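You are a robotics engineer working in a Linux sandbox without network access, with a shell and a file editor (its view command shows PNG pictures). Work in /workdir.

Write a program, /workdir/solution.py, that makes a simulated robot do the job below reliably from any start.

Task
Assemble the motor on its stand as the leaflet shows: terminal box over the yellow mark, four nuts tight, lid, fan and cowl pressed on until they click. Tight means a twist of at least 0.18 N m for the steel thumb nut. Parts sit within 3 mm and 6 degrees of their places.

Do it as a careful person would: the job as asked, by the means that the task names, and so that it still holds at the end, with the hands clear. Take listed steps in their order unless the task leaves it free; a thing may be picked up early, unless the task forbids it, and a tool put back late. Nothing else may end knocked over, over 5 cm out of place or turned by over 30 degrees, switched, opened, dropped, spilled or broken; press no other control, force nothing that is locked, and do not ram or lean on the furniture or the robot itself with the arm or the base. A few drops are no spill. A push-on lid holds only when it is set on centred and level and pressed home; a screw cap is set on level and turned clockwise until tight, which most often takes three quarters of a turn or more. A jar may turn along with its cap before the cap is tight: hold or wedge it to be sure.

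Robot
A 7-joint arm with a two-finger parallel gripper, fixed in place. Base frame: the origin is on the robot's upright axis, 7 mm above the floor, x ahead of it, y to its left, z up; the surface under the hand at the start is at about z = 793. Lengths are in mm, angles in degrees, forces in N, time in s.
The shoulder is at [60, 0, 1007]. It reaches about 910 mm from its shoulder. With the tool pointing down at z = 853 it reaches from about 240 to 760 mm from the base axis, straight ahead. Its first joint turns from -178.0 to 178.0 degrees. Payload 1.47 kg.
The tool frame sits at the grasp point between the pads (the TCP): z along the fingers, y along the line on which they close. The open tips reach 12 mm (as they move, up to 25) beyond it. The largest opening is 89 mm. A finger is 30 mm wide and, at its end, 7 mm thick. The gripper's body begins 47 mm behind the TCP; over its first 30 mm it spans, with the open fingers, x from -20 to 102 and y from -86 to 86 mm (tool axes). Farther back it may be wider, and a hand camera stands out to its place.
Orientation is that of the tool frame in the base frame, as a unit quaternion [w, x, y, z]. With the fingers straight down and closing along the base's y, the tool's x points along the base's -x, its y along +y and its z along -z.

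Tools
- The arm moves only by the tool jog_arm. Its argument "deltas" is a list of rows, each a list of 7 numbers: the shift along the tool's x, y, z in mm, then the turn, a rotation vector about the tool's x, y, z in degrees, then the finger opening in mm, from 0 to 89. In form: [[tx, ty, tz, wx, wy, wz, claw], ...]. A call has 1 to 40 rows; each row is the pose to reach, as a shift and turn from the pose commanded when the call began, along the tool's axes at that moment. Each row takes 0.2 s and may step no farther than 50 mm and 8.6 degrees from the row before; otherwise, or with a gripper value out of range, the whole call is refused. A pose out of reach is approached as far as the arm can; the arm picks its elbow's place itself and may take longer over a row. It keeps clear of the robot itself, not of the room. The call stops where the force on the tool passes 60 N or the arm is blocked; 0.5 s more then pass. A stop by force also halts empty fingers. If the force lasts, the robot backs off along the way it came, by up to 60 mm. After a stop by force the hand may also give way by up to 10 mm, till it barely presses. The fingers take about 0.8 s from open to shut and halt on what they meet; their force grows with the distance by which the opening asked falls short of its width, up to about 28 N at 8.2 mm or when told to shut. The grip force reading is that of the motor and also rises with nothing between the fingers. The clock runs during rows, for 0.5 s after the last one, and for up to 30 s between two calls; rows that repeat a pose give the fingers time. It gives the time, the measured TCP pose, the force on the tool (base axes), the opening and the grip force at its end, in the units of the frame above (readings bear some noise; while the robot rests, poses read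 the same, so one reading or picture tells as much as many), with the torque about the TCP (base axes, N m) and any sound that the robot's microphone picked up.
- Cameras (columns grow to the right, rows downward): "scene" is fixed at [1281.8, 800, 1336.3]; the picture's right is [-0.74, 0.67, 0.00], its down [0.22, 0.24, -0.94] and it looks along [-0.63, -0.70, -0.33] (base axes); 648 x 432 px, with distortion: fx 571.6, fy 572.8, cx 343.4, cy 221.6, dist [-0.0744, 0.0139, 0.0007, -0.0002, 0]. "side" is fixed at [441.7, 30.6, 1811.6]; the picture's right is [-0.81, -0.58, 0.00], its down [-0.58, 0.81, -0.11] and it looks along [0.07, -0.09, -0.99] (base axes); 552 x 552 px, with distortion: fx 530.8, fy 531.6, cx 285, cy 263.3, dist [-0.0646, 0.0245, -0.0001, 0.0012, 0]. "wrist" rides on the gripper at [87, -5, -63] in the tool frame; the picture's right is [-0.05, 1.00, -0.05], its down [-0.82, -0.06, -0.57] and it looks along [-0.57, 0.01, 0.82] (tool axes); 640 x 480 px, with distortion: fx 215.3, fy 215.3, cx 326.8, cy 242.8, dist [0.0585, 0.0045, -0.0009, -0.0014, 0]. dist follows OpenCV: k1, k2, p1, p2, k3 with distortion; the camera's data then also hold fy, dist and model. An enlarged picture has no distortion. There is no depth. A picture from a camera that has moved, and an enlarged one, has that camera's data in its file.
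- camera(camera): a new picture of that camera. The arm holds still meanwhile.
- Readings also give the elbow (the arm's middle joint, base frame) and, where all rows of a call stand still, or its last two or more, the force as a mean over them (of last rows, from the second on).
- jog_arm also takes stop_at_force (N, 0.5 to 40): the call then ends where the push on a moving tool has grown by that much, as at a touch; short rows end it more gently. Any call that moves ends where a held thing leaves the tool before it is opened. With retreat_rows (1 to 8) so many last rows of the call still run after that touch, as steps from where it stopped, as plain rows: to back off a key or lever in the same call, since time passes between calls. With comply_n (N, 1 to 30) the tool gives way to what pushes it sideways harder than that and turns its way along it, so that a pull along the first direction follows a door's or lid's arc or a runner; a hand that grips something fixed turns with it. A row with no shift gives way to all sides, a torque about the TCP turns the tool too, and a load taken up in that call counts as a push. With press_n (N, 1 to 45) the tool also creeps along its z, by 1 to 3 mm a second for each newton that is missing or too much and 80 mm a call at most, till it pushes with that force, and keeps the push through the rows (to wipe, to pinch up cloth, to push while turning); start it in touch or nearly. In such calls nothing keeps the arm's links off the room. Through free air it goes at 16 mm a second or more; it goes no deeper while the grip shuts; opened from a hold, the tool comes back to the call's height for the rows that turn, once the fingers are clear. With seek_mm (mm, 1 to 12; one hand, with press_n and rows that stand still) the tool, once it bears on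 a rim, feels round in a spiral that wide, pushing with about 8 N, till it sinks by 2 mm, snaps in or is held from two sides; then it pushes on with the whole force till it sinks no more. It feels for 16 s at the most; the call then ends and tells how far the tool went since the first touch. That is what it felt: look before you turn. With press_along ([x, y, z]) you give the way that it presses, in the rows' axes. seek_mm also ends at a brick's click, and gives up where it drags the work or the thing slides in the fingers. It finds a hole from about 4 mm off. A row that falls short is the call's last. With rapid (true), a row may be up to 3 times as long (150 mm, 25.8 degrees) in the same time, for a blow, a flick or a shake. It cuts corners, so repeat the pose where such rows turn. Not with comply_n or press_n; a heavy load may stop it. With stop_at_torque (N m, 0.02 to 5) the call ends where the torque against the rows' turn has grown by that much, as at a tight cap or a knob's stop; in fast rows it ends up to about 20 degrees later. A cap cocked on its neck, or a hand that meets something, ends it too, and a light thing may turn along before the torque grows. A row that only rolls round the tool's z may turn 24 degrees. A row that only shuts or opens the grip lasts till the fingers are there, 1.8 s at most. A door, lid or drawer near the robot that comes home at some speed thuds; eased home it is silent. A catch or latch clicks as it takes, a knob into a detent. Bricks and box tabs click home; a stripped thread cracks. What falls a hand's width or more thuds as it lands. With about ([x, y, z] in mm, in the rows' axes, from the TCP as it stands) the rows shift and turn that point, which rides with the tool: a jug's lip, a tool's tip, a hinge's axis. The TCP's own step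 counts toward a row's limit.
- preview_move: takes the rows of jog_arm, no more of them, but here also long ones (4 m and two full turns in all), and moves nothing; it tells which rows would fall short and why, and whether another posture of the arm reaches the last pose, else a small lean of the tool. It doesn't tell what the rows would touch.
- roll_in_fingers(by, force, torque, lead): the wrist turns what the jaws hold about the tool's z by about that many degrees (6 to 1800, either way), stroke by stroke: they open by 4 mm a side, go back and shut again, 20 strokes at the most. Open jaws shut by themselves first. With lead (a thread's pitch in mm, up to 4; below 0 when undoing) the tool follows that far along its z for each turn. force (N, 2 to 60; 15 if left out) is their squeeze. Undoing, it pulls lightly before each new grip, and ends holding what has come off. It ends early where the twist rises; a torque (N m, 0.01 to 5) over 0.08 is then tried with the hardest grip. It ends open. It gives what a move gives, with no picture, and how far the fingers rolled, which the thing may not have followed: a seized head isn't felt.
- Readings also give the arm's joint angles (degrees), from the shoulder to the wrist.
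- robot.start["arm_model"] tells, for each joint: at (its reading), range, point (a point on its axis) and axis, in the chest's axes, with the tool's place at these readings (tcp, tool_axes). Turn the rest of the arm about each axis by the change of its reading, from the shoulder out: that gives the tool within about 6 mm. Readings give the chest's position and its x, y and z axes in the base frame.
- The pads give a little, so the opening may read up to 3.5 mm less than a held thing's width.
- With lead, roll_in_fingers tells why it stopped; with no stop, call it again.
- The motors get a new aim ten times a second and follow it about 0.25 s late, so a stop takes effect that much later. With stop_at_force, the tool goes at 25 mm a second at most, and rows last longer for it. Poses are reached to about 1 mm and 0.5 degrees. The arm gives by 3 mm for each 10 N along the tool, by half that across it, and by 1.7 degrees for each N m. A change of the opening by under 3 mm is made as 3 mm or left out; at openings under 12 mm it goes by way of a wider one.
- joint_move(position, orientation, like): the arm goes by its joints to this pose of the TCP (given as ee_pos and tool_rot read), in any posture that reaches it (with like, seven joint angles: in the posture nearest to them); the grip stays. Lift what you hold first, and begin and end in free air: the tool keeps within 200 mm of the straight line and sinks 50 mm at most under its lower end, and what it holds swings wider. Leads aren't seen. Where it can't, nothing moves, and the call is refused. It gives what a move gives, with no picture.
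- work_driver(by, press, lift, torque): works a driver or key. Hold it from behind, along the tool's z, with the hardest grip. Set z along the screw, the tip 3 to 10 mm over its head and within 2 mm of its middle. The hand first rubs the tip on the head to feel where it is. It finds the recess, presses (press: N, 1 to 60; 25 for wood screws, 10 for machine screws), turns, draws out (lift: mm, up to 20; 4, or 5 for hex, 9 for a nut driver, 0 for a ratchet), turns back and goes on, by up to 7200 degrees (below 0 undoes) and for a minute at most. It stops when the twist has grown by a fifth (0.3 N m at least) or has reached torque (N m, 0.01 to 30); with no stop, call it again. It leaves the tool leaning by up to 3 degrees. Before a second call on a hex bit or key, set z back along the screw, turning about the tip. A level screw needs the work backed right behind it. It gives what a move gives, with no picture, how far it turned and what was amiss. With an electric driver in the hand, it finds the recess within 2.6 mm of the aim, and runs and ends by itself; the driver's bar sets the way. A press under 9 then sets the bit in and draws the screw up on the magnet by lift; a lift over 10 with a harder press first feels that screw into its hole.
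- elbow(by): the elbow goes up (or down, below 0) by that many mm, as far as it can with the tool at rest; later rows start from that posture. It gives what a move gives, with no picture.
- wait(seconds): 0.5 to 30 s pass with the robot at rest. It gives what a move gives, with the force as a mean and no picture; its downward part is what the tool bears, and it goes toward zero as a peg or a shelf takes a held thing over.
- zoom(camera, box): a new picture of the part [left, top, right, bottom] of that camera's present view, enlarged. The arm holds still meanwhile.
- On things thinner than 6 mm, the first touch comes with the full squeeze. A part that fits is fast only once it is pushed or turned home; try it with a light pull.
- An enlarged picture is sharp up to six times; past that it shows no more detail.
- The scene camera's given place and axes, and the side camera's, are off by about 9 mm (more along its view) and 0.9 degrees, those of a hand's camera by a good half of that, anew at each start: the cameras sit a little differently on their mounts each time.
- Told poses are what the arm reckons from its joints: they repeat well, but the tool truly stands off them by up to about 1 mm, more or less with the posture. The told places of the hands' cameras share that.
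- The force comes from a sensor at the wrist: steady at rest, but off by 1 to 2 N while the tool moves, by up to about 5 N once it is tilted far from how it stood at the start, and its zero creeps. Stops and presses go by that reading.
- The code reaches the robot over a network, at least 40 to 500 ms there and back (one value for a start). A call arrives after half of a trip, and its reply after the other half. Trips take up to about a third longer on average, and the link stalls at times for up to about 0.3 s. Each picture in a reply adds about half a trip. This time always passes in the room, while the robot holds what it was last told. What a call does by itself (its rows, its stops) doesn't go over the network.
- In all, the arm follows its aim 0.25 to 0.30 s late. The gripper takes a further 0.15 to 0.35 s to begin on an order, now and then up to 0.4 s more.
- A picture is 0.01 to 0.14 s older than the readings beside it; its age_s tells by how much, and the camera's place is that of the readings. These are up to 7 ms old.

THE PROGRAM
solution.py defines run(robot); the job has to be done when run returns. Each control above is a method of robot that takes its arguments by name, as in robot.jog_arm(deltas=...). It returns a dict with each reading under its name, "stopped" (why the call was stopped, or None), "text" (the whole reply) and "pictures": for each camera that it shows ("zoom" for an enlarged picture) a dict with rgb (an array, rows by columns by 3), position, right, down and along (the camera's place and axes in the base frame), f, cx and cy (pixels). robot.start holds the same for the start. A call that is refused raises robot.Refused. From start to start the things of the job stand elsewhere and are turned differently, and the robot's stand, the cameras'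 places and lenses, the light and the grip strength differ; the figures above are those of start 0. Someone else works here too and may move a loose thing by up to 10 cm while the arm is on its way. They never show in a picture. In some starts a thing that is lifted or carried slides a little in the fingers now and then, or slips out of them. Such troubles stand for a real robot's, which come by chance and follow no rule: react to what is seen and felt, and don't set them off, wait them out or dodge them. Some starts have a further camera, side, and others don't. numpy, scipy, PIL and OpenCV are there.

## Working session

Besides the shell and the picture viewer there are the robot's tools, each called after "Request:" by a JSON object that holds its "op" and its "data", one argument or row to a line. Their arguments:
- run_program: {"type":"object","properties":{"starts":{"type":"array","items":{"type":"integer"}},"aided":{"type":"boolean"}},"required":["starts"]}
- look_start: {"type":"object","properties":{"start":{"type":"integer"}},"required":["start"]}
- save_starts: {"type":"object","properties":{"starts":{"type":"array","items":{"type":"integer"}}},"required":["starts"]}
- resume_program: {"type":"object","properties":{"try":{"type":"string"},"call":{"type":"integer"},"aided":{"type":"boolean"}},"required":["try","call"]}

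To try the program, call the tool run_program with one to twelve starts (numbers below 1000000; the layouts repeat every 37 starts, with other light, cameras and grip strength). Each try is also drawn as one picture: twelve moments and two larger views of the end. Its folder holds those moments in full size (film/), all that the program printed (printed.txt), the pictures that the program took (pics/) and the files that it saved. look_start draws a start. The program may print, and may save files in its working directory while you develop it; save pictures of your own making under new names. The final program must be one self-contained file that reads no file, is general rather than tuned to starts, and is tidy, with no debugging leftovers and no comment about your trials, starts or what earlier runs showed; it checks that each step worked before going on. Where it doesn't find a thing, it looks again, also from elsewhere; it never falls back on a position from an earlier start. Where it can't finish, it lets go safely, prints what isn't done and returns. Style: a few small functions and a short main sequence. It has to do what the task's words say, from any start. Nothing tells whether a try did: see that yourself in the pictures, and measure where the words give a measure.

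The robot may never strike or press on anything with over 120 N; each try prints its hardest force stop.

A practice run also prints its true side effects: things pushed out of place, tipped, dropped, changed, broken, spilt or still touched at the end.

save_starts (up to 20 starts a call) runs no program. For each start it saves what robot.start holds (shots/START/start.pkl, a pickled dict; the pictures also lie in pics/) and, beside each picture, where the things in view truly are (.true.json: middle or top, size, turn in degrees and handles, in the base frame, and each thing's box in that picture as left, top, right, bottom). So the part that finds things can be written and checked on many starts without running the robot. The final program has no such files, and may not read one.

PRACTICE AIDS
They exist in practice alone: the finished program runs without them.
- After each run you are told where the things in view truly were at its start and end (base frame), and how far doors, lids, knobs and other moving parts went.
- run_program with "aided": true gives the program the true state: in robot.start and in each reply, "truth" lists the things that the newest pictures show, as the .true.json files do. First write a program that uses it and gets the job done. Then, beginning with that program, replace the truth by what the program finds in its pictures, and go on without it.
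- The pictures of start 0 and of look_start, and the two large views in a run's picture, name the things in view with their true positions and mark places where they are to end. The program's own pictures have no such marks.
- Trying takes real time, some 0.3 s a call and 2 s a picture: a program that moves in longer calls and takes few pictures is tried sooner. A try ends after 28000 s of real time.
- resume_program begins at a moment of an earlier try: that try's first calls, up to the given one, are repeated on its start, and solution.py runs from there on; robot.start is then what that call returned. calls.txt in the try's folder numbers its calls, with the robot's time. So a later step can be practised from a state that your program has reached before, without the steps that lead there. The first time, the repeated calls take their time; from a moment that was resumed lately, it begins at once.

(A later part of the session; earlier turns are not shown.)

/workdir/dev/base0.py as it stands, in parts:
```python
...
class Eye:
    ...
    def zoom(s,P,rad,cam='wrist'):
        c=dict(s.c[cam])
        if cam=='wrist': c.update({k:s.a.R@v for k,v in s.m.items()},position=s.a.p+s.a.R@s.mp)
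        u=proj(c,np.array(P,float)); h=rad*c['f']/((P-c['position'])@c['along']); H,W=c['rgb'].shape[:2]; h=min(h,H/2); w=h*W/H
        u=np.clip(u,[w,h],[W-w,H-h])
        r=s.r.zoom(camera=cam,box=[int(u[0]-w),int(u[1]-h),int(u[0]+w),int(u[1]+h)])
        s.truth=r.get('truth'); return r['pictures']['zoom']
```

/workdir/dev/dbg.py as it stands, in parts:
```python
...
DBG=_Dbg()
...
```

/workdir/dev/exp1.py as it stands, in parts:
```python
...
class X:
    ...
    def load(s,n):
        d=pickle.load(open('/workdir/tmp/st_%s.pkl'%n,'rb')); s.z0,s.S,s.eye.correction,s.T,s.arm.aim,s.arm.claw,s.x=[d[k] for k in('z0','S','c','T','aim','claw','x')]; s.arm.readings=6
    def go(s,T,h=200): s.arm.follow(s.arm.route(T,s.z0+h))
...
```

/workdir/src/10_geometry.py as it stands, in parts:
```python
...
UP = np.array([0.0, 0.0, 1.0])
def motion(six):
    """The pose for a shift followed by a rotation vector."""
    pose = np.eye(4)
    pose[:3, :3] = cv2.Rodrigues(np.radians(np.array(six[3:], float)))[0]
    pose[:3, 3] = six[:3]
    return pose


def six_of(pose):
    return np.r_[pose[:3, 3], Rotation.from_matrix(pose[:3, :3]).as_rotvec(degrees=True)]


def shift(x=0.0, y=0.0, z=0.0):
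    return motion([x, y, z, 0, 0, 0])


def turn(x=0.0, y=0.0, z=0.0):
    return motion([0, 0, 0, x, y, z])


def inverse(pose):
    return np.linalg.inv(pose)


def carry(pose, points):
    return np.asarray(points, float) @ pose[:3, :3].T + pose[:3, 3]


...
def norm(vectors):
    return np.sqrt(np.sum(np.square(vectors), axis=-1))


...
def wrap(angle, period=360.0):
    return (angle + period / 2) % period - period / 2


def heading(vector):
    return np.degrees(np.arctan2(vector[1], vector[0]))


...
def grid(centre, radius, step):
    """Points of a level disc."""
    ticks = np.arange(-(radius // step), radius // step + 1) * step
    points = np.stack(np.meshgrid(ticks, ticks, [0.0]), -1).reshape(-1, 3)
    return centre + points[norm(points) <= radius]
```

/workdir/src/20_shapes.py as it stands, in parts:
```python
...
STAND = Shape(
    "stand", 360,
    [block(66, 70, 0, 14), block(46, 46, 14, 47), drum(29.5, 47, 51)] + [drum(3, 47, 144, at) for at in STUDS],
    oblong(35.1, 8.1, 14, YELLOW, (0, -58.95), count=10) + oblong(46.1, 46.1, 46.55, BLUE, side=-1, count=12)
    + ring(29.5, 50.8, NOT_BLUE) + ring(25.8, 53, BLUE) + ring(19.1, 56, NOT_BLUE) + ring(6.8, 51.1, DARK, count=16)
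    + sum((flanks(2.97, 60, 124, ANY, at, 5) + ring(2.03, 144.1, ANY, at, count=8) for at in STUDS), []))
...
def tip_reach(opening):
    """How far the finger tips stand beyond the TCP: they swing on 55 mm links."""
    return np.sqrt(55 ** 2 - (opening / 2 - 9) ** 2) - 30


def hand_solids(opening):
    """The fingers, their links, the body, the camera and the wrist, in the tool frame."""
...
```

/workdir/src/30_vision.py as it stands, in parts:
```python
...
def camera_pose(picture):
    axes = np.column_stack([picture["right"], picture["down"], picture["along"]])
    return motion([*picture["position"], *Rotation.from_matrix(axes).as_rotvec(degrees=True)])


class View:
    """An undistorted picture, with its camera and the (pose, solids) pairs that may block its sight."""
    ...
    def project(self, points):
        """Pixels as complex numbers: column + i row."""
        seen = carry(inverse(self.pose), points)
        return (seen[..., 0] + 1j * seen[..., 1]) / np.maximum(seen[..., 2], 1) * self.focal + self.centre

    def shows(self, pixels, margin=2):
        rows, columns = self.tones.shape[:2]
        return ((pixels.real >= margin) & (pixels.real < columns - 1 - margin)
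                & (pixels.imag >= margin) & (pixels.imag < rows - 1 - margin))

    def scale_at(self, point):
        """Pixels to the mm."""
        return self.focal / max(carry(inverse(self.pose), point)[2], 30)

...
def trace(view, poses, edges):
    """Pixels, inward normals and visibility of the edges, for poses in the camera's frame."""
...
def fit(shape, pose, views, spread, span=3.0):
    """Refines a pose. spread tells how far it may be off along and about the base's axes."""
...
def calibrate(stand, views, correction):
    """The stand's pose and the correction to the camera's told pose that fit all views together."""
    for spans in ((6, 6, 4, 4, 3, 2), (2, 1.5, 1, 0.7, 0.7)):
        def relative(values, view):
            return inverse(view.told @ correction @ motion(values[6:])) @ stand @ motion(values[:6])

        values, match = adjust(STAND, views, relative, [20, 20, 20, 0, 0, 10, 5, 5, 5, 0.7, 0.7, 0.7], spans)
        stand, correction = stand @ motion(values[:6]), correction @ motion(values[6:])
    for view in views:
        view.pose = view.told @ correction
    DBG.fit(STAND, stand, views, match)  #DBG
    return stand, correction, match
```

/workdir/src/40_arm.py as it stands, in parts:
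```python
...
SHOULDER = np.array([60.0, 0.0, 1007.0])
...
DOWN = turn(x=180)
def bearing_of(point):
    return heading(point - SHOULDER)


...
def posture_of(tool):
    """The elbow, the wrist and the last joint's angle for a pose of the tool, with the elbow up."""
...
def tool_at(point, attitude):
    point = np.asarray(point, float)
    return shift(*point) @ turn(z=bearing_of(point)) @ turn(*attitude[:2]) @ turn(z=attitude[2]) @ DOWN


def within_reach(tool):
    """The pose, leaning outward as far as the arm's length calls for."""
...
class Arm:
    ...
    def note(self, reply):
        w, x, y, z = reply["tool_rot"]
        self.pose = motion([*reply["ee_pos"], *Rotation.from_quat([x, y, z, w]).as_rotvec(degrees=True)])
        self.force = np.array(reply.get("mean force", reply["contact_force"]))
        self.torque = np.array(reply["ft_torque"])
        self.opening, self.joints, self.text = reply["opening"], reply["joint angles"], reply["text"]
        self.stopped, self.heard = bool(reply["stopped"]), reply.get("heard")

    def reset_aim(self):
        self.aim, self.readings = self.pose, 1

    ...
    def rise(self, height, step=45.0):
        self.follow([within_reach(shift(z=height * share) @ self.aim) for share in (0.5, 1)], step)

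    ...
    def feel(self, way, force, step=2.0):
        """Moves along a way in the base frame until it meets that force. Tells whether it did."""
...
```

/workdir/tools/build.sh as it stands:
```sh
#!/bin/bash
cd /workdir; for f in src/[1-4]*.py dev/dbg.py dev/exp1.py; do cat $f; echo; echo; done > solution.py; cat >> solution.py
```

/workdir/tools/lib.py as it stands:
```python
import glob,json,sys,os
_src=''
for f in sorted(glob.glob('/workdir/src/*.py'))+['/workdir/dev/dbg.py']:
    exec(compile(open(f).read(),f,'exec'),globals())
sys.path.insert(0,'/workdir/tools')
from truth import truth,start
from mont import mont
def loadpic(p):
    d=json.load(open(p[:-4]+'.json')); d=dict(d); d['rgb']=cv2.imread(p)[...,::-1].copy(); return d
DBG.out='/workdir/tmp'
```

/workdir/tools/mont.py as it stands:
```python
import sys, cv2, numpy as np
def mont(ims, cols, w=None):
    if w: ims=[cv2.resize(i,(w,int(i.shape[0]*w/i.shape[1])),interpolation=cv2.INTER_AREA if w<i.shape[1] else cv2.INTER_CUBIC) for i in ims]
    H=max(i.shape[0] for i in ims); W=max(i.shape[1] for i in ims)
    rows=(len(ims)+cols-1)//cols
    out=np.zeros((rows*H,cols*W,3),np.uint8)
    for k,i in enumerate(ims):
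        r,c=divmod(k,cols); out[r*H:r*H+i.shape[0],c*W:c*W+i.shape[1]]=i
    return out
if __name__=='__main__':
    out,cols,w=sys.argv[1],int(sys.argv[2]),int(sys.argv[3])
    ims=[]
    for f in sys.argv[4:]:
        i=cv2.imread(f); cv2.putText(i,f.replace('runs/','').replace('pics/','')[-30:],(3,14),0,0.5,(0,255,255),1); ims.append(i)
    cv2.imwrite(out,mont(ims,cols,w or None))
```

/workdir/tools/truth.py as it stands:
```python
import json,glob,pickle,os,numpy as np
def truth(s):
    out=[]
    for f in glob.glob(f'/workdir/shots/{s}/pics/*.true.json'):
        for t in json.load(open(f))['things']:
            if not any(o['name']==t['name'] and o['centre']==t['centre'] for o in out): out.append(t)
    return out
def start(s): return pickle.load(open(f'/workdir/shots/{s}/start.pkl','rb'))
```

View /workdir/tmp/m.png

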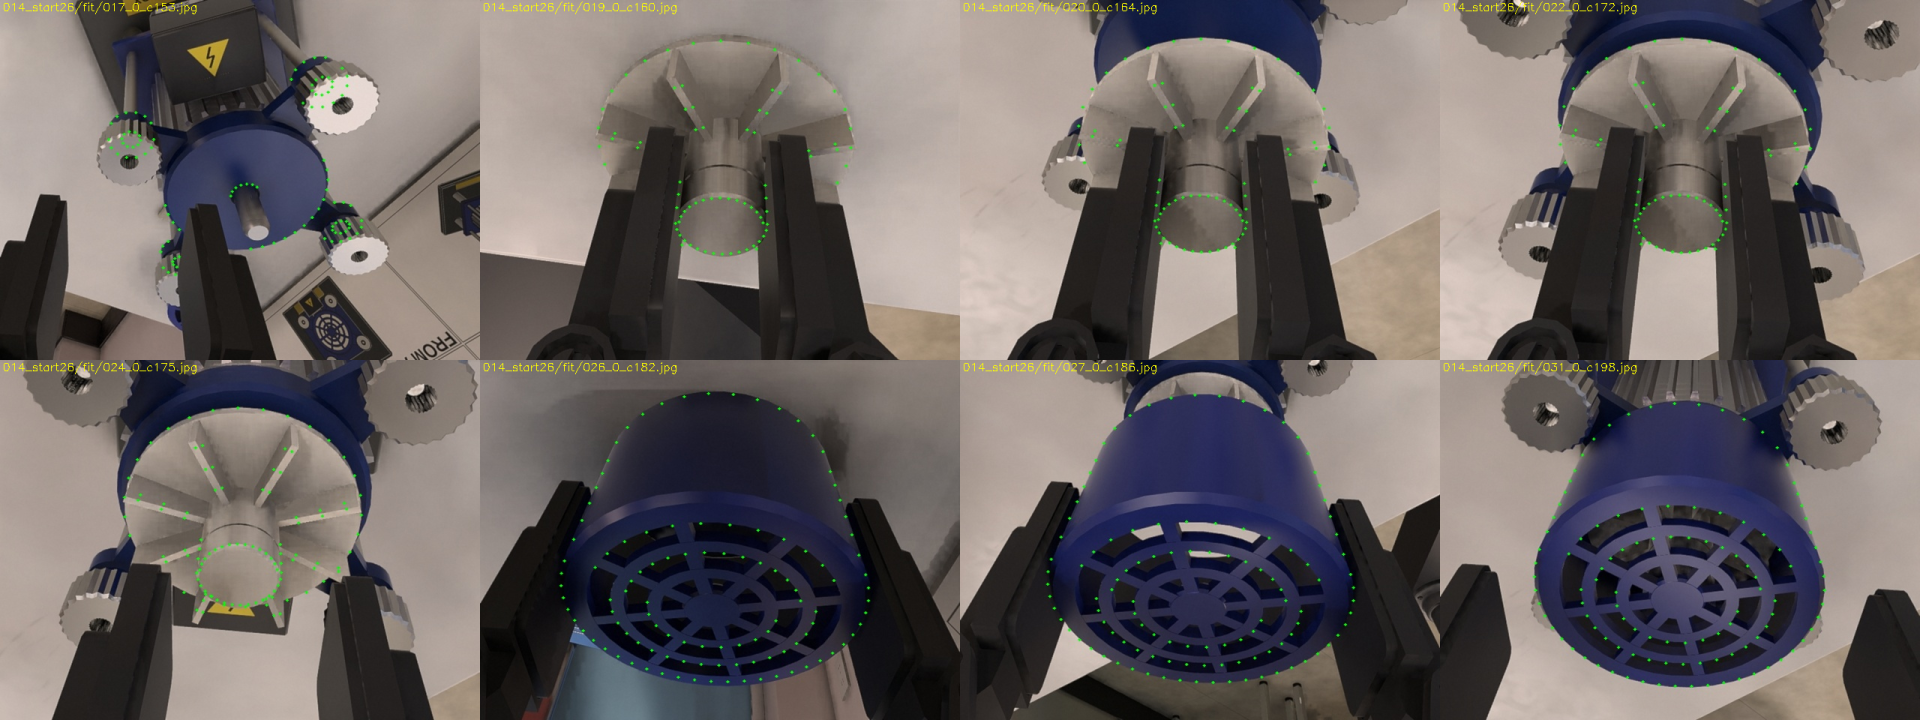

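```bash
cd /workdir && cat > tmp/l2.py <<'EOF'
exec(open('/workdir/tools/lib.py').read())
for s in (0,1,2):
    A,B=truth(s),truth(s+37)
    for n in ('stator','rotor','cooling fan','motor stand','terminal board'):
        print(s,n,[(t['centre'],t['yaw']) for t in A+B if t['name']==n])
for s in range(40):
    st=start(s); p=st['pictures']['scene']; T=truth(s); S=[t for t in T if t['name']=='motor stand']
    g=np.array(p['position'])+np.array(p['along'])*(900-p['position'][2])/p['along'][2]
    w=st['pictures']['wrist']
    print(s,'gaze az %.0f r %.0f'%(bearing_of(g),norm((g-SHOULDER)[:2])),'hand %.0f'%bearing_of(np.array(st['ee_pos'])),['az %.0f r %.0f yaw-rad %.0f'%(bearing_of(np.array(t['centre'])),norm((t['centre']-SHOULDER)[:2]),wrap(t['yaw']+90-bearing_of(np.array(t['centre'])))) for t in S],'f',w['f'],'J',np.round(st['joint angles'])[[2,6]])
EOF
python3 tmp/l2.py; python3 tools/mont.py tmp/m.png 6 324 $(for s in $(seq 1 36); do ls shots/$s/pics/*scene.png; done)
```

```text
0 stator [([811.0, -61.0, 833.0], 94.0), ([811.0, -61.0, 833.0], 94.0)]
0 rotor [([588.0, -286.0, 811.0], -168.0), ([589.0, -277.0, 811.0], -165.0)]
0 cooling fan [([529.0, 72.0, 805.0], 98.0), ([529.0, 72.0, 805.0], 98.0)]
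0 motor stand [([590.0, -154.0, 865.0], -179.0)]
0 terminal board [([370.0, -29.0, 804.0], -113.0), ([370.0, -29.0, 804.0], -113.0)]
1 stator [([18.0, 518.0, 849.0], -151.0), ([18.0, 518.0, 849.0], -151.0)]
1 rotor [([305.0, 595.0, 827.0], 102.0), ([305.0, 595.0, 827.0], 101.0)]
1 cooling fan [([-103.0, 474.0, 821.0], -95.0), ([-103.0, 474.0, 821.0], -95.0)]
1 motor stand [([267.0, 489.0, 881.0], -3.0), ([267.0, 489.0, 881.0], -3.0)]
1 terminal board [([22.0, 625.0, 820.0], 120.0), ([22.0, 625.0, 820.0], 120.0)]
2 stator [([198.0, 493.0, 833.0], 8.0), ([198.0, 493.0, 833.0], 8.0)]
2 rotor [([478.0, 459.0, 812.0], -151.0), ([478.0, 459.0, 812.0], -151.0)]
2 cooling fan [([636.0, 280.0, 805.0], -135.0), ([636.0, 280.0, 805.0], -135.0)]
2 motor stand [([408.0, 349.0, 865.0], -58.0), ([408.0, 349.0, 865.0], -58.0)]
2 terminal board [([468.0, 41.0, 804.0], -177.0), ([468.0, 41.0, 804.0], -177.0)]
0 gaze az -19 r 406 hand -40 ['az -16 r 552 yaw-rad -73'] f 215.3 J [ -4. 140.]
1 gaze az 78 r 535 hand 101 ['az 67 r 531 yaw-rad 20'] f 211.5 J [  1. -79.]
2 gaze az 49 r 450 hand 23 ['az 45 r 493 yaw-rad -13'] f 196.9 J [ -38. -143.]
3 gaze az 67 r 551 hand 62 ['az 56 r 612 yaw-rad -43'] f 228.0 J [   2. -118.]
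4 gaze az -77 r 392 hand -32 ['az -59 r 550 yaw-rad -36'] f 213.6 J [  2. 147.]
5 gaze az 35 r 485 hand 48 ['az 35 r 463 yaw-rad -16'] f 194.1 J [   1. -132.]
6 gaze az 30 r 484 hand -19 [] f 193.5 J [ 21. 156.]
7 gaze az 30 r 539 hand -17 [] f 197.0 J [ 43. 125.]
8 gaze az 46 r 486 hand 71 ['az 52 r 623 yaw-rad -48'] f 197.5 J [   0. -110.]
9 gaze az 14 r 462 hand 15 ['az 12 r 544 yaw-rad -19'] f 260.0 J [ -52. -135.]
10 gaze az 79 r 523 hand 86 ['az 63 r 547 yaw-rad 7'] f 221.8 J [  1. -94.]
11 gaze az 23 r 475 hand 14 ['az 23 r 585 yaw-rad -34'] f 210.7 J [ -51. -136.]
12 gaze az 58 r 411 hand 24 ['az 56 r 511 yaw-rad -19'] f 233.7 J [ -32. -138.]
13 gaze az 43 r 523 hand 80 ['az 37 r 550 yaw-rad -53'] f 202.3 J [   0. -100.]
14 gaze az 27 r 448 hand -11 [] f 214.5 J [ 42. 138.]
15 gaze az 40 r 409 hand 42 ['az 44 r 513 yaw-rad -4'] f 212.1 J [   3. -138.]
16 gaze az 34 r 474 hand 76 [] f 184.0 J [   1. -105.]
17 gaze az 34 r 557 hand 2 [] f 215.8 J [ -42. -143.]
18 gaze az 62 r 442 hand 70 ['az 60 r 535 yaw-rad -12'] f 201.1 J [   1. -110.]
19 gaze az 17 r 470 hand 28 ['az 18 r 535 yaw-rad -25'] f 248.5 J [ -27. -138.]
20 gaze az 51 r 496 hand 22 ['az 50 r 631 yaw-rad 12'] f 227.6 J [ -35. -138.]
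21 gaze az 56 r 635 hand 73 [] f 231.0 J [   1. -107.]
22 gaze az 41 r 560 hand 0 [] f 289.7 J [ -43. -140.]
23 gaze az 53 r 443 hand 22 ['az 45 r 489 yaw-rad 2'] f 230.3 J [ -33. -139.]
24 gaze az 47 r 478 hand 69 ['az 38 r 583 yaw-rad -94'] f 266.8 J [   0. -111.]
25 gaze az 68 r 472 hand 96 [] f 203.0 J [  0. -84.]
26 gaze az 72 r 485 hand 98 ['az 64 r 544 yaw-rad -66'] f 227.3 J [  0. -82.]
27 gaze az 30 r 521 hand 9 [] f 223.4 J [ -41. -140.]
28 gaze az 33 r 532 hand 49 ['az 36 r 560 yaw-rad -22'] f 254.2 J [   1. -131.]
29 gaze az 32 r 544 hand 2 ['az 26 r 620 yaw-rad -3'] f 259.4 J [ -56. -148.]
30 gaze az -58 r 468 hand 19 [] f 218.2 J [ -35. -139.]
31 gaze az 50 r 451 hand 74 ['az 46 r 588 yaw-rad 22'] f 301.7 J [   0. -106.]
32 gaze az 41 r 469 hand -9 [] f 250.7 J [ -46. -152.]
33 gaze az 19 r 526 hand 55 ['az 24 r 580 yaw-rad -35'] f 227.1 J [   0. -126.]
34 gaze az 12 r 568 hand -14 ['az 23 r 521 yaw-rad 1'] f 236.9 J [ 16. 158.]
35 gaze az 40 r 559 hand -16 [] f 243.5 J [ 40. 110.]
36 gaze az -2 r 576 hand -11 ['az -11 r 626 yaw-rad -47'] f 252.7 J [ 18. 164.]
37 gaze az -16 r 415 hand -50 [] f 221.3 J [-36. 136.]
38 gaze az 84 r 594 hand 75 ['az 67 r 531 yaw-rad 20'] f 259.4 J [   2. -105.]
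39 gaze az 47 r 409 hand 80 ['az 45 r 493 yaw-rad -13'] f 282.0 J [   2. -100.]
```

View /workdir/tmp/m.png

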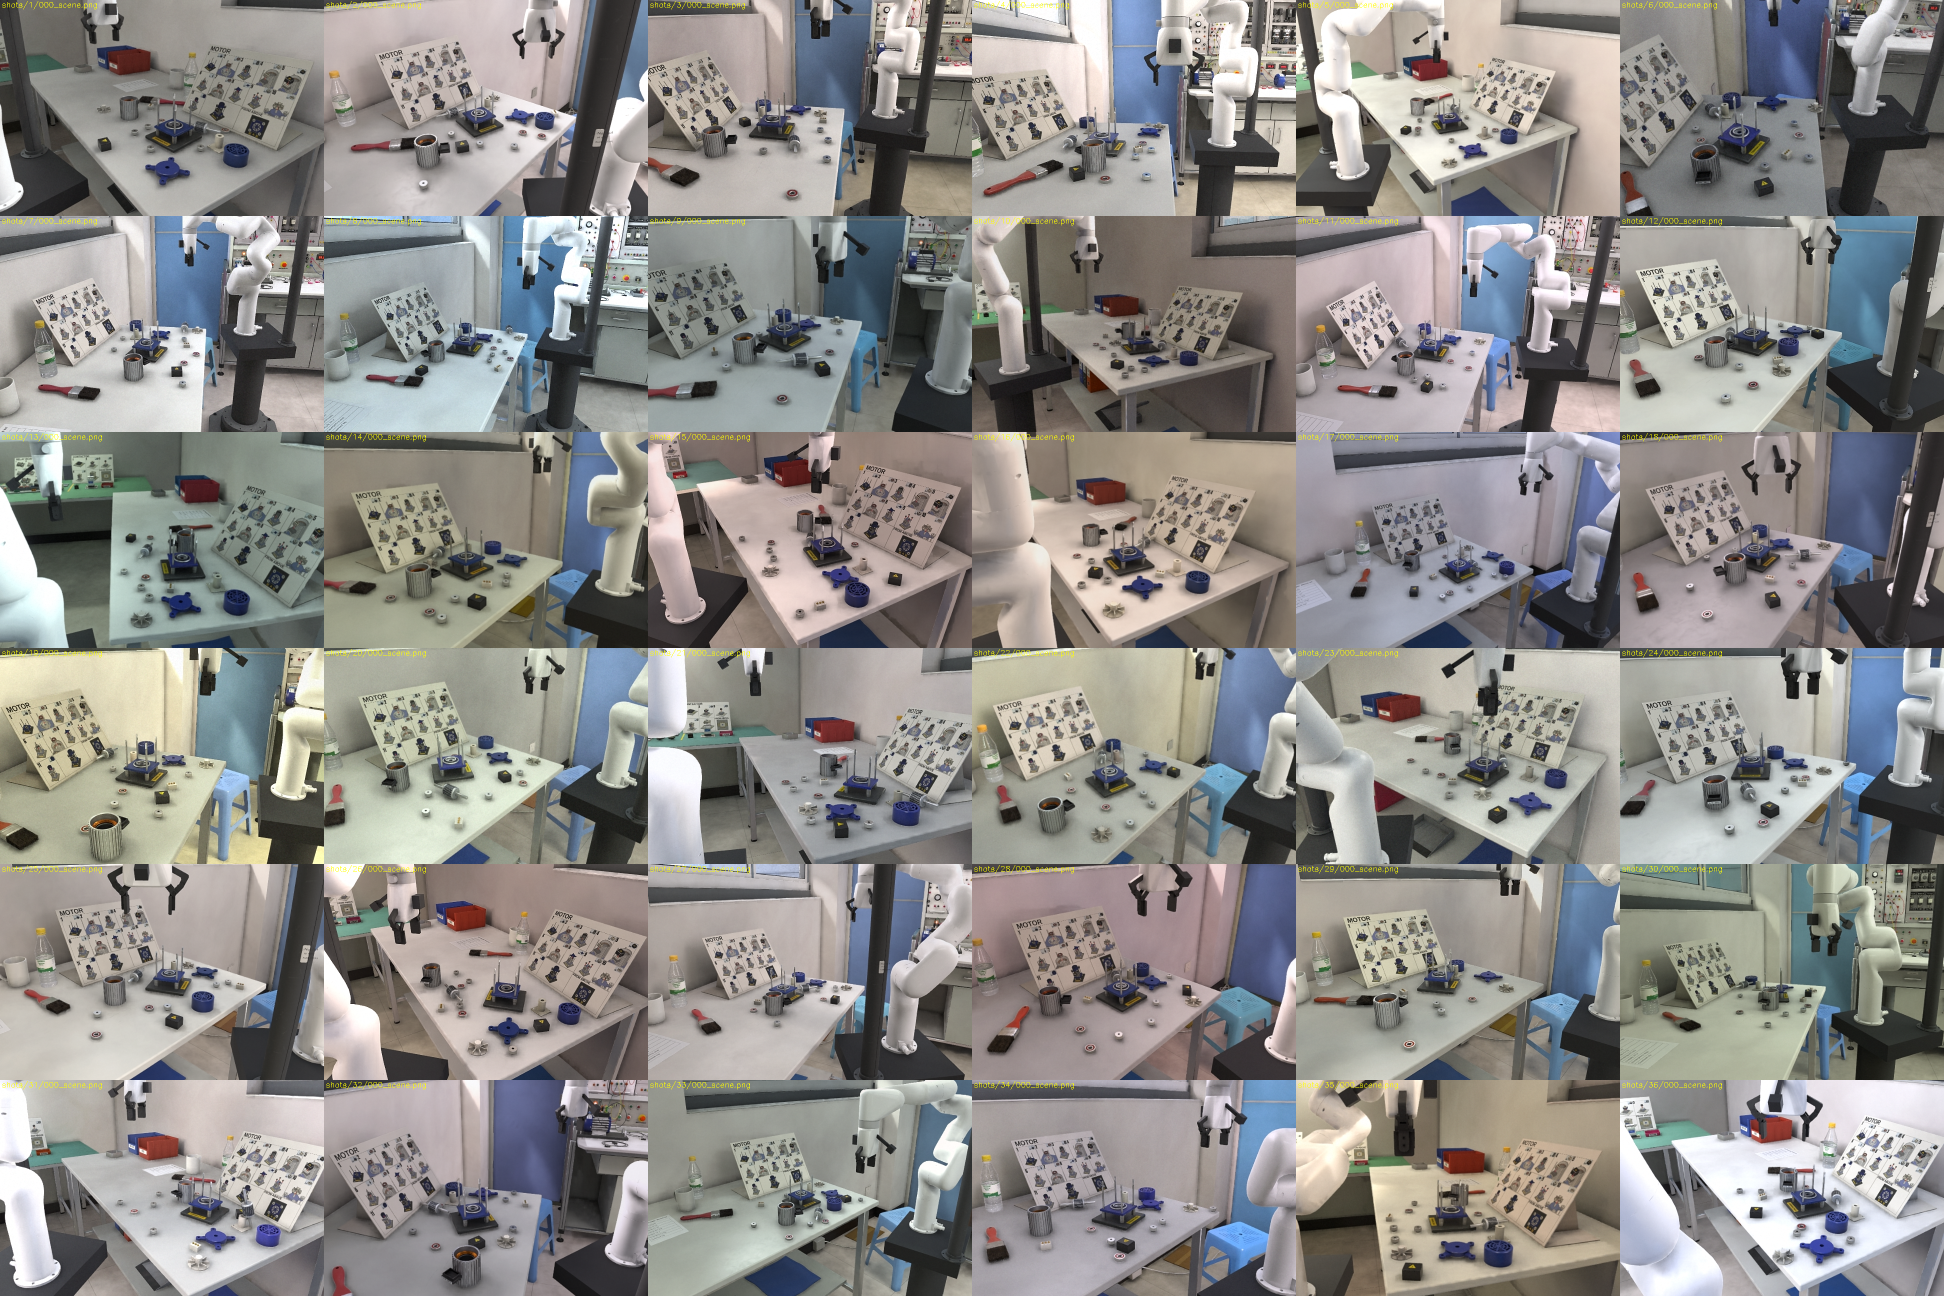

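```bash
cd /workdir && cat > src/35_search.py <<'EOF'
def likeness(view, slopes, poses, edges):
    """For each pose in the camera's frame, how well the edges agree with the picture's slopes."""
    scores = []
    for batch in np.array_split(poses.astype(np.float32), len(poses) * len(edges) // 20000 + 1):
        pixels, normals, facing, _ = trace(view, batch, edges)
        shown = view.shows(pixels) & facing
        pixels = (pixels + np.complex64(0.5 + 0.5j)) * shown
        slope = slopes[pixels.imag.astype(int), pixels.real.astype(int), edges[:, 10].astype(int)] * normals.conj()
        agreement = np.where(edges[:, 11] == 0, np.abs(slope.real), slope.real * edges[:, 11]) - 0.7 * np.abs(slope.imag)
        scores.append(np.sum(agreement * shown, axis=1) / np.maximum(facing.sum(axis=1), 1))
    return np.concatenate(scores)


def candidates(shape, rests, view, centre, radius, count):
    """The likeliest poses of a shape that rests in one of these ways on a level disc."""
    step, camera = np.clip(shape.radius / 9, 3.0, 9.0), inverse(view.pose)
    swing = min(20.0, 80 * step / shape.radius)
    blur = max(1.0, 0.55 * step * view.scale_at(centre))
    places = grid(centre, radius, step)
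    places = places[view.shows(view.project(places + shape.middle))]
    slopes, poses = view.slopes(blur), []
    for rest, yaw in product(rests, np.arange(0, shape.period or (360 if rests[0][2, 2] ** 2 < 0.99 else 1), swing)):
        tries = np.tile(camera @ turn(z=yaw) @ rest, (len(places), 1, 1))
        tries[:, :3, 3] += places @ camera[:3, :3].T
        poses.extend(tries[np.argsort(-likeness(view, slopes, tries, shape.edges[:28]))[:len(tries) // 70 + 10]])
    poses = np.reshape(poses, (-1, 4, 4))
    poses = view.pose @ poses[np.argsort(-likeness(view, slopes, poses, shape.edges))]
    nudges = np.array([motion([x * step, y * step, 0, 0, 0, yaw * swing])
                       for x, y, yaw in product(np.linspace(-0.8, 0.8, 5), repeat=3)])
    slopes, found = view.slopes(max(0.8, blur / 2.5)), []
    while len(poses) and len(found) < 5 * count:
        middles = poses[:, :3, :3] @ shape.middle + poses[:, :3, 3]
        tries = shift(*middles[0]) @ nudges @ shift(*-middles[0]) @ poses[0]
        scores = likeness(view, slopes, camera @ tries, shape.edges)
        found.append((scores.max(), tries[scores.argmax()]))
        poses = poses[(norm(middles - middles[0]) > 2.5 * step) | (norm(poses[:, :3, 0] - poses[0, :3, 0]) > 0.4)]
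    found.sort(key=lambda entry: -entry[0])
    DBG.scores = [score for score, _ in found]  #DBG
    return [pose for score, pose in found[:count] if score > 0.12]
EOF
cat > src/45_eye.py <<'EOF'
class Eye:
    """The wrist camera."""

    def __init__(self, robot, arm):
        self.robot, self.arm = robot, arm
        self.lens = robot.camera(camera="wrist")["pictures"]["wrist"]
        self.mount = inverse(arm.pose) @ camera_pose(self.lens)
        self.correction = np.eye(4)

    def post(self, point, height, lean=15.0, roll=0.0):
        """A pose of the tool that has the camera about this high over a point, which the fingers leave in sight."""
        tool = tool_at(point, [0, -lean, roll])
        sight = carry(turn(y=-17), UP) * height + self.mount[:3, 3]
        for _ in range(3):
            tool = within_reach(shift(*point - carry(tool, sight)) @ tool)
        return tool

    def view(self, point, radius, screens=()):
        """An enlarged picture of what lies within the radius of a point."""
        seen = carry(inverse(self.arm.pose @ self.mount @ self.correction), point)
        depth, focal, size = max(seen[2], 30), self.lens["f"], np.array(self.lens["rgb"].shape[1::-1])
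        flat = seen[:2] / depth
        half = size * min(0.5, radius * focal * norm(seen) / depth ** 2 / size[1])
        pixel = flat * (1 + self.lens.get("dist", [0])[0] * flat @ flat) * focal + [self.lens["cx"], self.lens["cy"]]
        pixel = np.clip(pixel, half, size - half)
        reply = self.robot.zoom(camera="wrist", box=[int(value) for value in np.r_[pixel - half, pixel + half]])
        hand = (self.arm.pose, hand_solids(self.arm.opening)[:13])
        return View(reply["pictures"]["zoom"], self.correction, [hand, *screens])
EOF
python3 - <<'EOF'
s=open('/workdir/dev/exp1.py').read()
s=s[s.index('NAMES='):]
open('/workdir/dev/exp1.py','w').write(s)
EOF
cat > tmp/c2.py <<'EOF'
exec(open('/workdir/tools/lib.py').read())
DBG.quiet=1
for s in range(0,40):
    p=start(s)['pictures'].get('side'); S=[t for t in truth(s) if t['name']=='motor stand']
    if p is None or not S: continue
    K=np.array([[p['f'],0,p['cx']],[0,p['fy'],p['cy']],[0,0,1]]); p['rgb']=cv2.undistort(p['rgb'],K,np.array(p['dist']))
    v=View(p,np.eye(4),[]); t=time.time(); c=np.array([*S[0]['centre'][:2],795.])
    C=candidates(STAND,[np.eye(4)],v,c+[80,-70,0],350,3); t=time.time()-t
    print(s,'%.1f'%t,[(np.round(P[:2,3]-c[:2]).tolist(),round(wrap(heading(P[:3,0])-S[0]['yaw']))) for P in C],np.array(DBG.scores[:4]))
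EOF
python3 tmp/c2.py
```

```text
0 1.3 [([8.0, -3.0], 1), ([8.0, -3.0], 90), ([8.0, -3.0], -90)] [0.45 0.38 0.36 0.35]
1 1.4 [([-1.0, -7.0], 3), ([-1.0, -7.0], -87), ([-1.0, -7.0], 92)] [0.45 0.37 0.36 0.33]
2 1.4 [([-1.0, -7.0], 0), ([-1.0, -11.0], 87), ([-1.0, -11.0], -93)] [0.41 0.31 0.31 0.26]
3 1.4 [([3.0, 11.0], -1), ([3.0, 11.0], -92), ([1.0, 11.0], 178)] [0.37 0.27 0.21 0.21]
4 1.4 [([-6.0, -3.0], 1), ([-6.0, -3.0], 91), ([-6.0, -3.0], -89)] [0.4  0.34 0.34 0.32]
5 1.4 [([-1.0, -3.0], -1), ([-1.0, -3.0], 179), ([-1.0, -3.0], 89)] [0.46 0.37 0.36 0.34]
8 1.4 [([-1.0, 2.0], 2), ([-1.0, 2.0], -87), ([-1.0, 2.0], 93)] [0.46 0.35 0.35 0.33]
9 1.4 [] [0.09 0.09 0.09 0.09]
10 1.3 [([-10.0, -7.0], -1), ([-10.0, -7.0], 92), ([-10.0, -7.0], -179)] [0.41 0.31 0.31 0.3 ]
11 1.3 [([4.0, -3.0], 1), ([4.0, -2.0], -92), ([4.0, -2.0], 178)] [0.38 0.27 0.23 0.21]
12 1.4 [([-1.0, 6.0], 1), ([-1.0, 6.0], -179), ([-1.0, 6.0], -92)] [0.46 0.35 0.33 0.28]
13 1.4 [([-1.0, 6.0], 0), ([-1.0, 6.0], -91), ([-1.0, 6.0], 89)] [0.5  0.41 0.4  0.29]
15 1.4 [] [0.08 0.08 0.08 0.08]
18 1.4 [] [0.11 0.1  0.1  0.1 ]
19 1.4 [([4.0, 2.0], 1), ([4.0, 2.0], 91), ([4.0, 2.0], -89)] [0.49 0.43 0.42 0.41]
20 1.4 [([3.0, 11.0], 0), ([3.0, 11.0], -90), ([3.0, 11.0], -180)] [0.47 0.37 0.37 0.37]
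23 1.5 [([-5.0, -12.0], -1), ([-5.0, -11.0], 180), ([-5.0, -12.0], -87)] [0.33 0.27 0.24 0.21]
24 1.4 [([8.0, -12.0], 2), ([8.0, -12.0], 92), ([8.0, -12.0], -88)] [0.41 0.34 0.33 0.3 ]
26 1.4 [([-1.0, 6.0], 0), ([-1.0, 6.0], 90), ([-1.0, 6.0], -89)] [0.39 0.31 0.3  0.26]
28 1.2 [([-6.0, -7.0], 0), ([-5.0, -7.0], 90), ([-6.0, -7.0], -90)] [0.41 0.36 0.35 0.34]
29 1.5 [([-5.0, -2.0], 2), ([-5.0, -2.0], -178), ([-5.0, -2.0], -88)] [0.36 0.28 0.27 0.25]
31 1.5 [([-19.0, -7.0], 1), ([-19.0, -7.0], -89), ([-19.0, -7.0], 92)] [0.4  0.33 0.32 0.28]
33 1.6 [([12.0, -11.0], -1), ([12.0, -11.0], -40), ([12.0, -11.0], 50)] [0.41 0.28 0.27 0.11]
34 1.5 [([4.0, 6.0], -2), ([4.0, 6.0], -91), ([4.0, 6.0], 97)] [0.36 0.28 0.27 0.26]
36 1.5 [([3.0, 2.0], 0), ([3.0, 2.0], -93), ([-1.0, 2.0], 90)] [0.33 0.24 0.24 0.22]
38 1.5 [([-6.0, -12.0], -2), ([-6.0, -12.0], 178), ([-6.0, -12.0], -90)] [0.38 0.33 0.33 0.32]
39 1.5 [([4.0, -2.0], -1), ([4.0, -2.0], -91), ([4.0, -2.0], 179)] [0.42 0.34 0.34 0.25]
```

```bash
cd /workdir && sed -i 's/for spans in ((6, 6, 4, 4, 3, 2), (2, 1.5, 1, 0.7, 0.7)):/for spans in ((14, 14, 10, 10, 7), (7, 5, 4, 3, 2), (2, 1.5, 1, 0.7, 0.7)):/' src/30_vision.py && cat >> src/40_arm.py <<'EOF'

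    def settle(self, tool):
        """Goes by the joints to a pose in free air, ending with the elbow up."""
        x, y, z, w = map(float, Rotation.from_matrix(tool[:3, :3]).as_quat())
        like = [float(bearing_of(tool[:3, 3])), 0, 0, 110, 0, 70, float(posture_of(tool)[2])]
        self.note(self.robot.joint_move(position=tool[:3, 3].tolist(), orientation=[w, x, y, z], like=like))
        self.reset_aim()
EOF
tools/build.sh <<'EOF'
def run(robot):
    s=X(robot); a=s.arm; e=s.eye; sc=robot.start['pictures']['scene']; D=[]
    def rec(tag,v): D.append(dict(tag=tag,pic=v.picture,pose=a.pose,opening=a.opening)); return v
    g=np.array(sc['position'])+np.array(sc['along'])*(900-sc['position'][2])/sc['along'][2]
    c=SHOULDER*[1,1,0]+carry(turn(z=bearing_of(g)),[550,0,797])
    a.claw=89; a.rise(max(1,1170-a.pose[2,3])); a.settle(e.post(c,470,20))
    v=rec('first',e.view(c,260)); C=candidates(STAND,[np.eye(4)],v,c,400,1)
    S,m=fit(STAND,C[0],[v],[8,8,12,0,0,5],5); V=[v]; s.z0=S[2,3]
    for att,off in (([0,-30,0],(-10,0,-260)),([0,0,0],(-60,110,-200)),([0,0,90],(0,0,-190)),([0,0,0],(-60,-110,-200)),([0,0,-90],(0,0,-190))):
        s.go(within_reach(tool_at(S[:3,3],att)@shift(*off)),210); V.append(rec('cal',e.view(S[:3,3]+[0,0,80],85)))
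    S,e.correction,m=calibrate(S,V,np.eye(4)); print(six_of(e.correction)); s.z0=S[2,3]
    T=min([S@turn(z=k)@shift(z=56+tip_reach(28))@DOWN for k in (0,90,180,270)],key=lambda T:abs(posture_of(T)[2]-45))
    a.claw=28; s.go(shift(z=12)@T,190); a.feel([0,0,-20],3,1); print('touch',a.pose[2,3]-T[2,3]); touch=a.pose[2,3]-T[2,3]; a.rise(110); a.claw=89
    F=shift(*S[:3,3])@turn(z=bearing_of(S[:3,3]))
    for x,y in ((-220,0),(-220,-250),(0,-250),(200,-250),(200,0),(200,250),(0,250),(-220,250),(0,0)):
        p=carry(F,[x,y,0]); s.go(e.post(p,420),340); rec('survey',e.view(p,160))
    pickle.dump(dict(D=D,S=S,c=e.correction,touch=touch,mount=e.mount,truth=robot.start.get('truth'),last=DBG.truth),open('survey.pkl','wb')); print(a.joints,time.time()-DBG.t0)
EOF
```

```text
(no output)
```

Request:
{"op": "run_program", "data": {
  "starts": [29,31,8,3],
  "aided": true
}}

```text
start 29: the program ran to its end; ended at 59 s after 35 calls; force stops 0; side effects: none; picture: runs/015_start29/film.png
truly, at the start (base frame, mm): ball bearing middle [447.0, 301.0, 806.0], turned 20.0 degrees; ball bearing middle [432.0, 607.0, 806.0], turned -21.0 degrees; stator middle [567.0, 546.0, 841.0], turned 5.0 degrees; rotor middle [625.0, 193.0, 849.0], turned -136.0 degrees; end shield middle [509.0, 82.0, 811.0], turned 162.0 degrees; terminal board middle [678.0, 402.0, 812.0], turned -15.0 degrees; steel thumb nut middle [473.0, 435.0, 809.0], turned -15.0 degrees; steel thumb nut middle [782.0, 396.0, 809.0], turned -162.0 degrees; steel thumb nut middle [640.0, 434.0, 809.0], turned -2.0 degrees; steel thumb nut middle [518.0, 404.0, 809.0], turned 1.0 degrees; terminal box lid middle [734.0, 177.0, 814.0], turned -142.0 degrees; cooling fan middle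 [395.0, 146.0, 813.0], turned -130.0 degrees; fan cowl middle [686.0, 66.0, 821.0], turned -119.0 degrees; motor stand middle [619.0, 268.0, 873.0], turned -67.0 degrees
truly, at the end (base frame, mm): ball bearing middle [447.0, 301.0, 806.0], turned 20.0 degrees; ball bearing middle [432.0, 607.0, 806.0], turned -21.0 degrees; stator middle [567.0, 546.0, 841.0], turned 5.0 degrees; rotor middle [625.0, 193.0, 849.0], turned -136.0 degrees; end shield middle [509.0, 82.0, 811.0], turned 162.0 degrees; terminal board middle [678.0, 402.0, 812.0], turned -15.0 degrees; steel thumb nut middle [473.0, 435.0, 809.0], turned -15.0 degrees; steel thumb nut middle [782.0, 396.0, 809.0], turned -162.0 degrees; steel thumb nut middle [640.0, 434.0, 809.0], turned -2.0 degrees; steel thumb nut middle [518.0, 404.0, 809.0], turned 1.0 degrees; terminal box lid middle [734.0, 177.0, 814.0], turned -142.0 degrees; cooling fan middle [395.0, 146.0, 813.0], turned -130.0 degrees; fan cowl middle [686.0, 66.0, 821.0], turned -119.0 degrees; motor stand middle [619.0, 268.0, 873.0], turned -67.0 degrees; leaflet middle [893.0, 230.0, 934.0], turned -99.0 degrees
[4] fit001 stand [619.71 270.28 799.31] yaw -66.7 tilt 0.0 match 0.40
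[14] fit002 stand [618.88 267.72 801.14] yaw -66.6 tilt 0.0 match 0.39
[ 0.98 -0.69 -5.29 -0.51 -0.01  0.15]
touch 0.1871227394209427
[31.6, 5.7, -6.0, 86.8, 0.7, 72.4, 0.1] 52.56765151023865

start 31: the program ran to its end; ended at 64 s after 35 calls; force stops 0; side effects: none; picture: runs/015_start31/film.png
truly, at the start (base frame, mm): ball bearing middle [212.0, 352.0, 797.0], turned -72.0 degrees; ball bearing middle [401.0, 591.0, 797.0], turned -13.0 degrees; stator middle [362.0, 510.0, 832.0], turned -35.0 degrees; rotor middle [617.0, 349.0, 865.0], turned -89.0 degrees; end shield middle [530.0, 238.0, 802.0], turned 60.0 degrees; terminal board middle [480.0, 176.0, 803.0], turned 154.0 degrees; steel thumb nut middle [246.0, 541.0, 800.0], turned -4.0 degrees; steel thumb nut middle [127.0, 408.0, 800.0], turned -161.0 degrees; steel thumb nut middle [263.0, 426.0, 800.0], turned -91.0 degrees; steel thumb nut middle [332.0, 228.0, 800.0], turned -154.0 degrees; terminal box lid middle [601.0, 427.0, 805.0], turned -170.0 degrees; cooling fan middle [501.0, 109.0, 804.0], turned -171.0 degrees; fan cowl middle [685.0, 283.0, 812.0], turned -45.0 degrees; motor stand middle [469.0, 422.0, 864.0], turned -22.0 degrees
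truly, at the end (base frame, mm): ball bearing middle [212.0, 352.0, 797.0], turned -72.0 degrees; ball bearing middle [401.0, 591.0, 797.0], turned -13.0 degrees; stator middle [362.0, 510.0, 832.0], turned -35.0 degrees; rotor middle [617.0, 349.0, 865.0], turned -89.0 degrees; end shield middle [530.0, 238.0, 802.0], turned 60.0 degrees; terminal board middle [480.0, 176.0, 803.0], turned 154.0 degrees; steel thumb nut middle [246.0, 541.0, 800.0], turned -4.0 degrees; steel thumb nut middle [127.0, 408.0, 800.0], turned -161.0 degrees; steel thumb nut middle [263.0, 426.0, 800.0], turned -91.0 degrees; steel thumb nut middle [332.0, 228.0, 800.0], turned -154.0 degrees; terminal box lid middle [601.0, 427.0, 805.0], turned -170.0 degrees; cooling fan middle [501.0, 109.0, 804.0], turned -171.0 degrees; fan cowl middle [685.0, 283.0, 812.0], turned -45.0 degrees; motor stand middle [469.0, 422.0, 864.0], turned -22.0 degrees; leaflet middle [684.0, 566.0, 925.0], turned -46.0 degrees
[4] fit001 stand [466.72 427.91 802.24] yaw -22.3 tilt 0.0 match 0.57
[14] fit002 stand [469.07 420.92 792.81] yaw -21.9 tilt 0.0 match 0.60
[ 4.72  2.56  6.84 -0.01  0.6  -0.46]
touch -0.48327860892209173
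[65.6, -1.7, -19.9, 96.4, -0.6, 70.4, -0.1] 55.87346029281616

start 8: the program ran to its end; ended at 56 s after 35 calls; force stops 0; side effects: none; picture: runs/015_start8/film.png
truly, at the start (base frame, mm): ball bearing middle [322.0, 437.0, 805.0], turned 83.0 degrees; ball bearing middle [216.0, 511.0, 805.0], turned 61.0 degrees; stator middle [525.0, 646.0, 841.0], turned 152.0 degrees; rotor middle [317.0, 202.0, 819.0], turned -157.0 degrees; end shield middle [414.0, 342.0, 810.0], turned -167.0 degrees; terminal board middle [234.0, 617.0, 811.0], turned 69.0 degrees; steel thumb nut middle [301.0, 510.0, 809.0], turned -17.0 degrees; steel thumb nut middle [293.0, 569.0, 809.0], turned -105.0 degrees; steel thumb nut middle [256.0, 463.0, 809.0], turned -108.0 degrees; steel thumb nut middle [324.0, 345.0, 809.0], turned 21.0 degrees; terminal box lid middle [509.0, 758.0, 814.0], turned 82.0 degrees; cooling fan middle [241.0, 265.0, 813.0], turned 109.0 degrees; fan cowl middle [550.0, 278.0, 820.0], turned -142.0 degrees; motor stand middle [447.0, 488.0, 873.0], turned -86.0 degrees
truly, at the end (base frame, mm): ball bearing middle [322.0, 437.0, 805.0], turned 83.0 degrees; ball bearing middle [216.0, 511.0, 805.0], turned 61.0 degrees; stator middle [525.0, 646.0, 841.0], turned 152.0 degrees; rotor middle [317.0, 202.0, 819.0], turned -157.0 degrees; end shield middle [414.0, 342.0, 810.0], turned -167.0 degrees; terminal board middle [234.0, 617.0, 811.0], turned 69.0 degrees; steel thumb nut middle [301.0, 510.0, 809.0], turned -17.0 degrees; steel thumb nut middle [293.0, 569.0, 809.0], turned -105.0 degrees; steel thumb nut middle [256.0, 463.0, 809.0], turned -108.0 degrees; steel thumb nut middle [324.0, 345.0, 809.0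], turned 21.0 degrees; terminal box lid middle [509.0, 758.0, 814.0], turned 82.0 degrees; cooling fan middle [241.0, 265.0, 813.0], turned 109.0 degrees; fan cowl middle [550.0, 278.0, 820.0], turned -142.0 degrees; motor stand middle [447.0, 488.0, 873.0], turned -86.0 degrees; leaflet middle [725.0, 506.0, 933.0], turned -86.0 degrees
[4] fit001 stand [447.82 488.98 806.61] yaw -86.6 tilt 0.0 match 0.52
[14] fit002 stand [446.68 488.72 800.65] yaw -86.3 tilt 0.0 match 0.65
[ 1.59  0.56  3.56 -0.08 -0.12 -0.27]
touch 0.4787560307771628
[61.5, 6.2, -10.3, 86.5, 1.3, 72.5, -0.7] 52.41580629348755

start 3: the program ran to its end; ended at 58 s after 35 calls; force stops 0; side effects: none; picture: runs/015_start3/film.png
truly, at the start (base frame, mm): ball bearing middle [410.0, 376.0, 807.0], turned 75.0 degrees; ball bearing middle [178.0, 807.0, 807.0], turned -6.0 degrees; stator middle [477.0, 707.0, 842.0], turned -62.0 degrees; rotor middle [279.0, 584.0, 821.0], turned 30.0 degrees; end shield middle [404.0, 285.0, 812.0], turned 86.0 degrees; terminal board middle [262.0, 353.0, 813.0], turned -164.0 degrees; steel thumb nut middle [188.0, 510.0, 810.0], turned 111.0 degrees; steel thumb nut middle [350.0, 659.0, 810.0], turned 64.0 degrees; steel thumb nut middle [152.0, 628.0, 810.0], turned 37.0 degrees; steel thumb nut middle [241.0, 443.0, 810.0], turned -5.0 degrees; terminal box lid middle [537.0, 495.0, 815.0], turned 152.0 degrees; cooling fan middle [302.0, 274.0, 814.0], turned -8.0 degrees; fan cowl middle [559.0, 320.0, 822.0], turned -46.0 degrees; motor stand middle [402.0, 507.0, 874.0], turned -77.0 degrees
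truly, at the end (base frame, mm): ball bearing middle [410.0, 376.0, 807.0], turned 75.0 degrees; ball bearing middle [178.0, 807.0, 807.0], turned -6.0 degrees; stator middle [477.0, 707.0, 842.0], turned -62.0 degrees; rotor middle [279.0, 584.0, 821.0], turned 30.0 degrees; end shield middle [404.0, 285.0, 812.0], turned 86.0 degrees; terminal board middle [262.0, 353.0, 813.0], turned -164.0 degrees; steel thumb nut middle [188.0, 510.0, 810.0], turned 111.0 degrees; steel thumb nut middle [350.0, 659.0, 810.0], turned 64.0 degrees; steel thumb nut middle [152.0, 628.0, 810.0], turned 37.0 degrees; steel thumb nut middle [241.0, 443.0, 810.0], turned -5.0 degrees; terminal box lid middle [537.0, 495.0, 815.0], turned 152.0 degrees; cooling fan middle [302.0, 274.0, 814.0], turned -8.0 degrees; fan cowl middle [559.0, 320.0, 822.0], turned -46.0 degrees; motor stand middle [402.0, 507.0, 874.0], turned -77.0 degrees; leaflet middle [702.0, 561.0, 935.0], turned -75.0 degrees
[4] fit001 stand [402.99 504.67 809.91] yaw -76.6 tilt 0.0 match 0.53
[14] fit002 stand [401.49 507.61 802.23] yaw -76.9 tilt 0.0 match 0.53
[-5.5   0.24  5.24  0.49  0.02  0.41]
touch 0.500036248344145
[69.5, 3.1, -13.9, 89.4, 1.1, 72.3, -0.8] 52.572510719299316
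```

```bash
cd /workdir; ls -l --time-style=full-iso runs/01[5-8]*/{solution.py,printed.txt}
```

```text
-rw-r--r-- 1 agent agent   262 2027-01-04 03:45:15.314803718 +0000 runs/015_start29/printed.txt
-rw-r--r-- 1 agent agent 37696 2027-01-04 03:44:22.043494354 +0000 runs/015_start29/solution.py
-rw-r--r-- 1 agent agent   264 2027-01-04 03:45:15.479842815 +0000 runs/015_start3/printed.txt
-rw-r--r-- 1 agent agent 37696 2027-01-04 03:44:22.194092102 +0000 runs/015_start3/solution.py
-rw-r--r-- 1 agent agent   268 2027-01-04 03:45:18.324055219 +0000 runs/015_start31/printed.txt
-rw-r--r-- 1 agent agent 37696 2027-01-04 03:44:21.786549351 +0000 runs/015_start31/solution.py
-rw-r--r-- 1 agent agent   264 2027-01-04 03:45:14.290803675 +0000 runs/015_start8/printed.txt
-rw-r--r-- 1 agent agent 37696 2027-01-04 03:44:21.136877976 +0000 runs/015_start8/solution.py
```

```bash
cd /workdir && cat > tmp/v1.py <<'EOF'
exec(open('/workdir/tools/lib.py').read())
ims=[]
for s in (29,31):
    d=pickle.load(open(glob.glob('/workdir/runs/*_start%d/survey.pkl'%s)[0],'rb'))
    ims+=[x['pic']['rgb'][...,::-1] for x in d['D'] if x['tag']!='cal']
cv2.imwrite('/workdir/tmp/m.png',mont(ims,4,480))
EOF
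python3 tmp/v1.py
```

```text
(no output)
```

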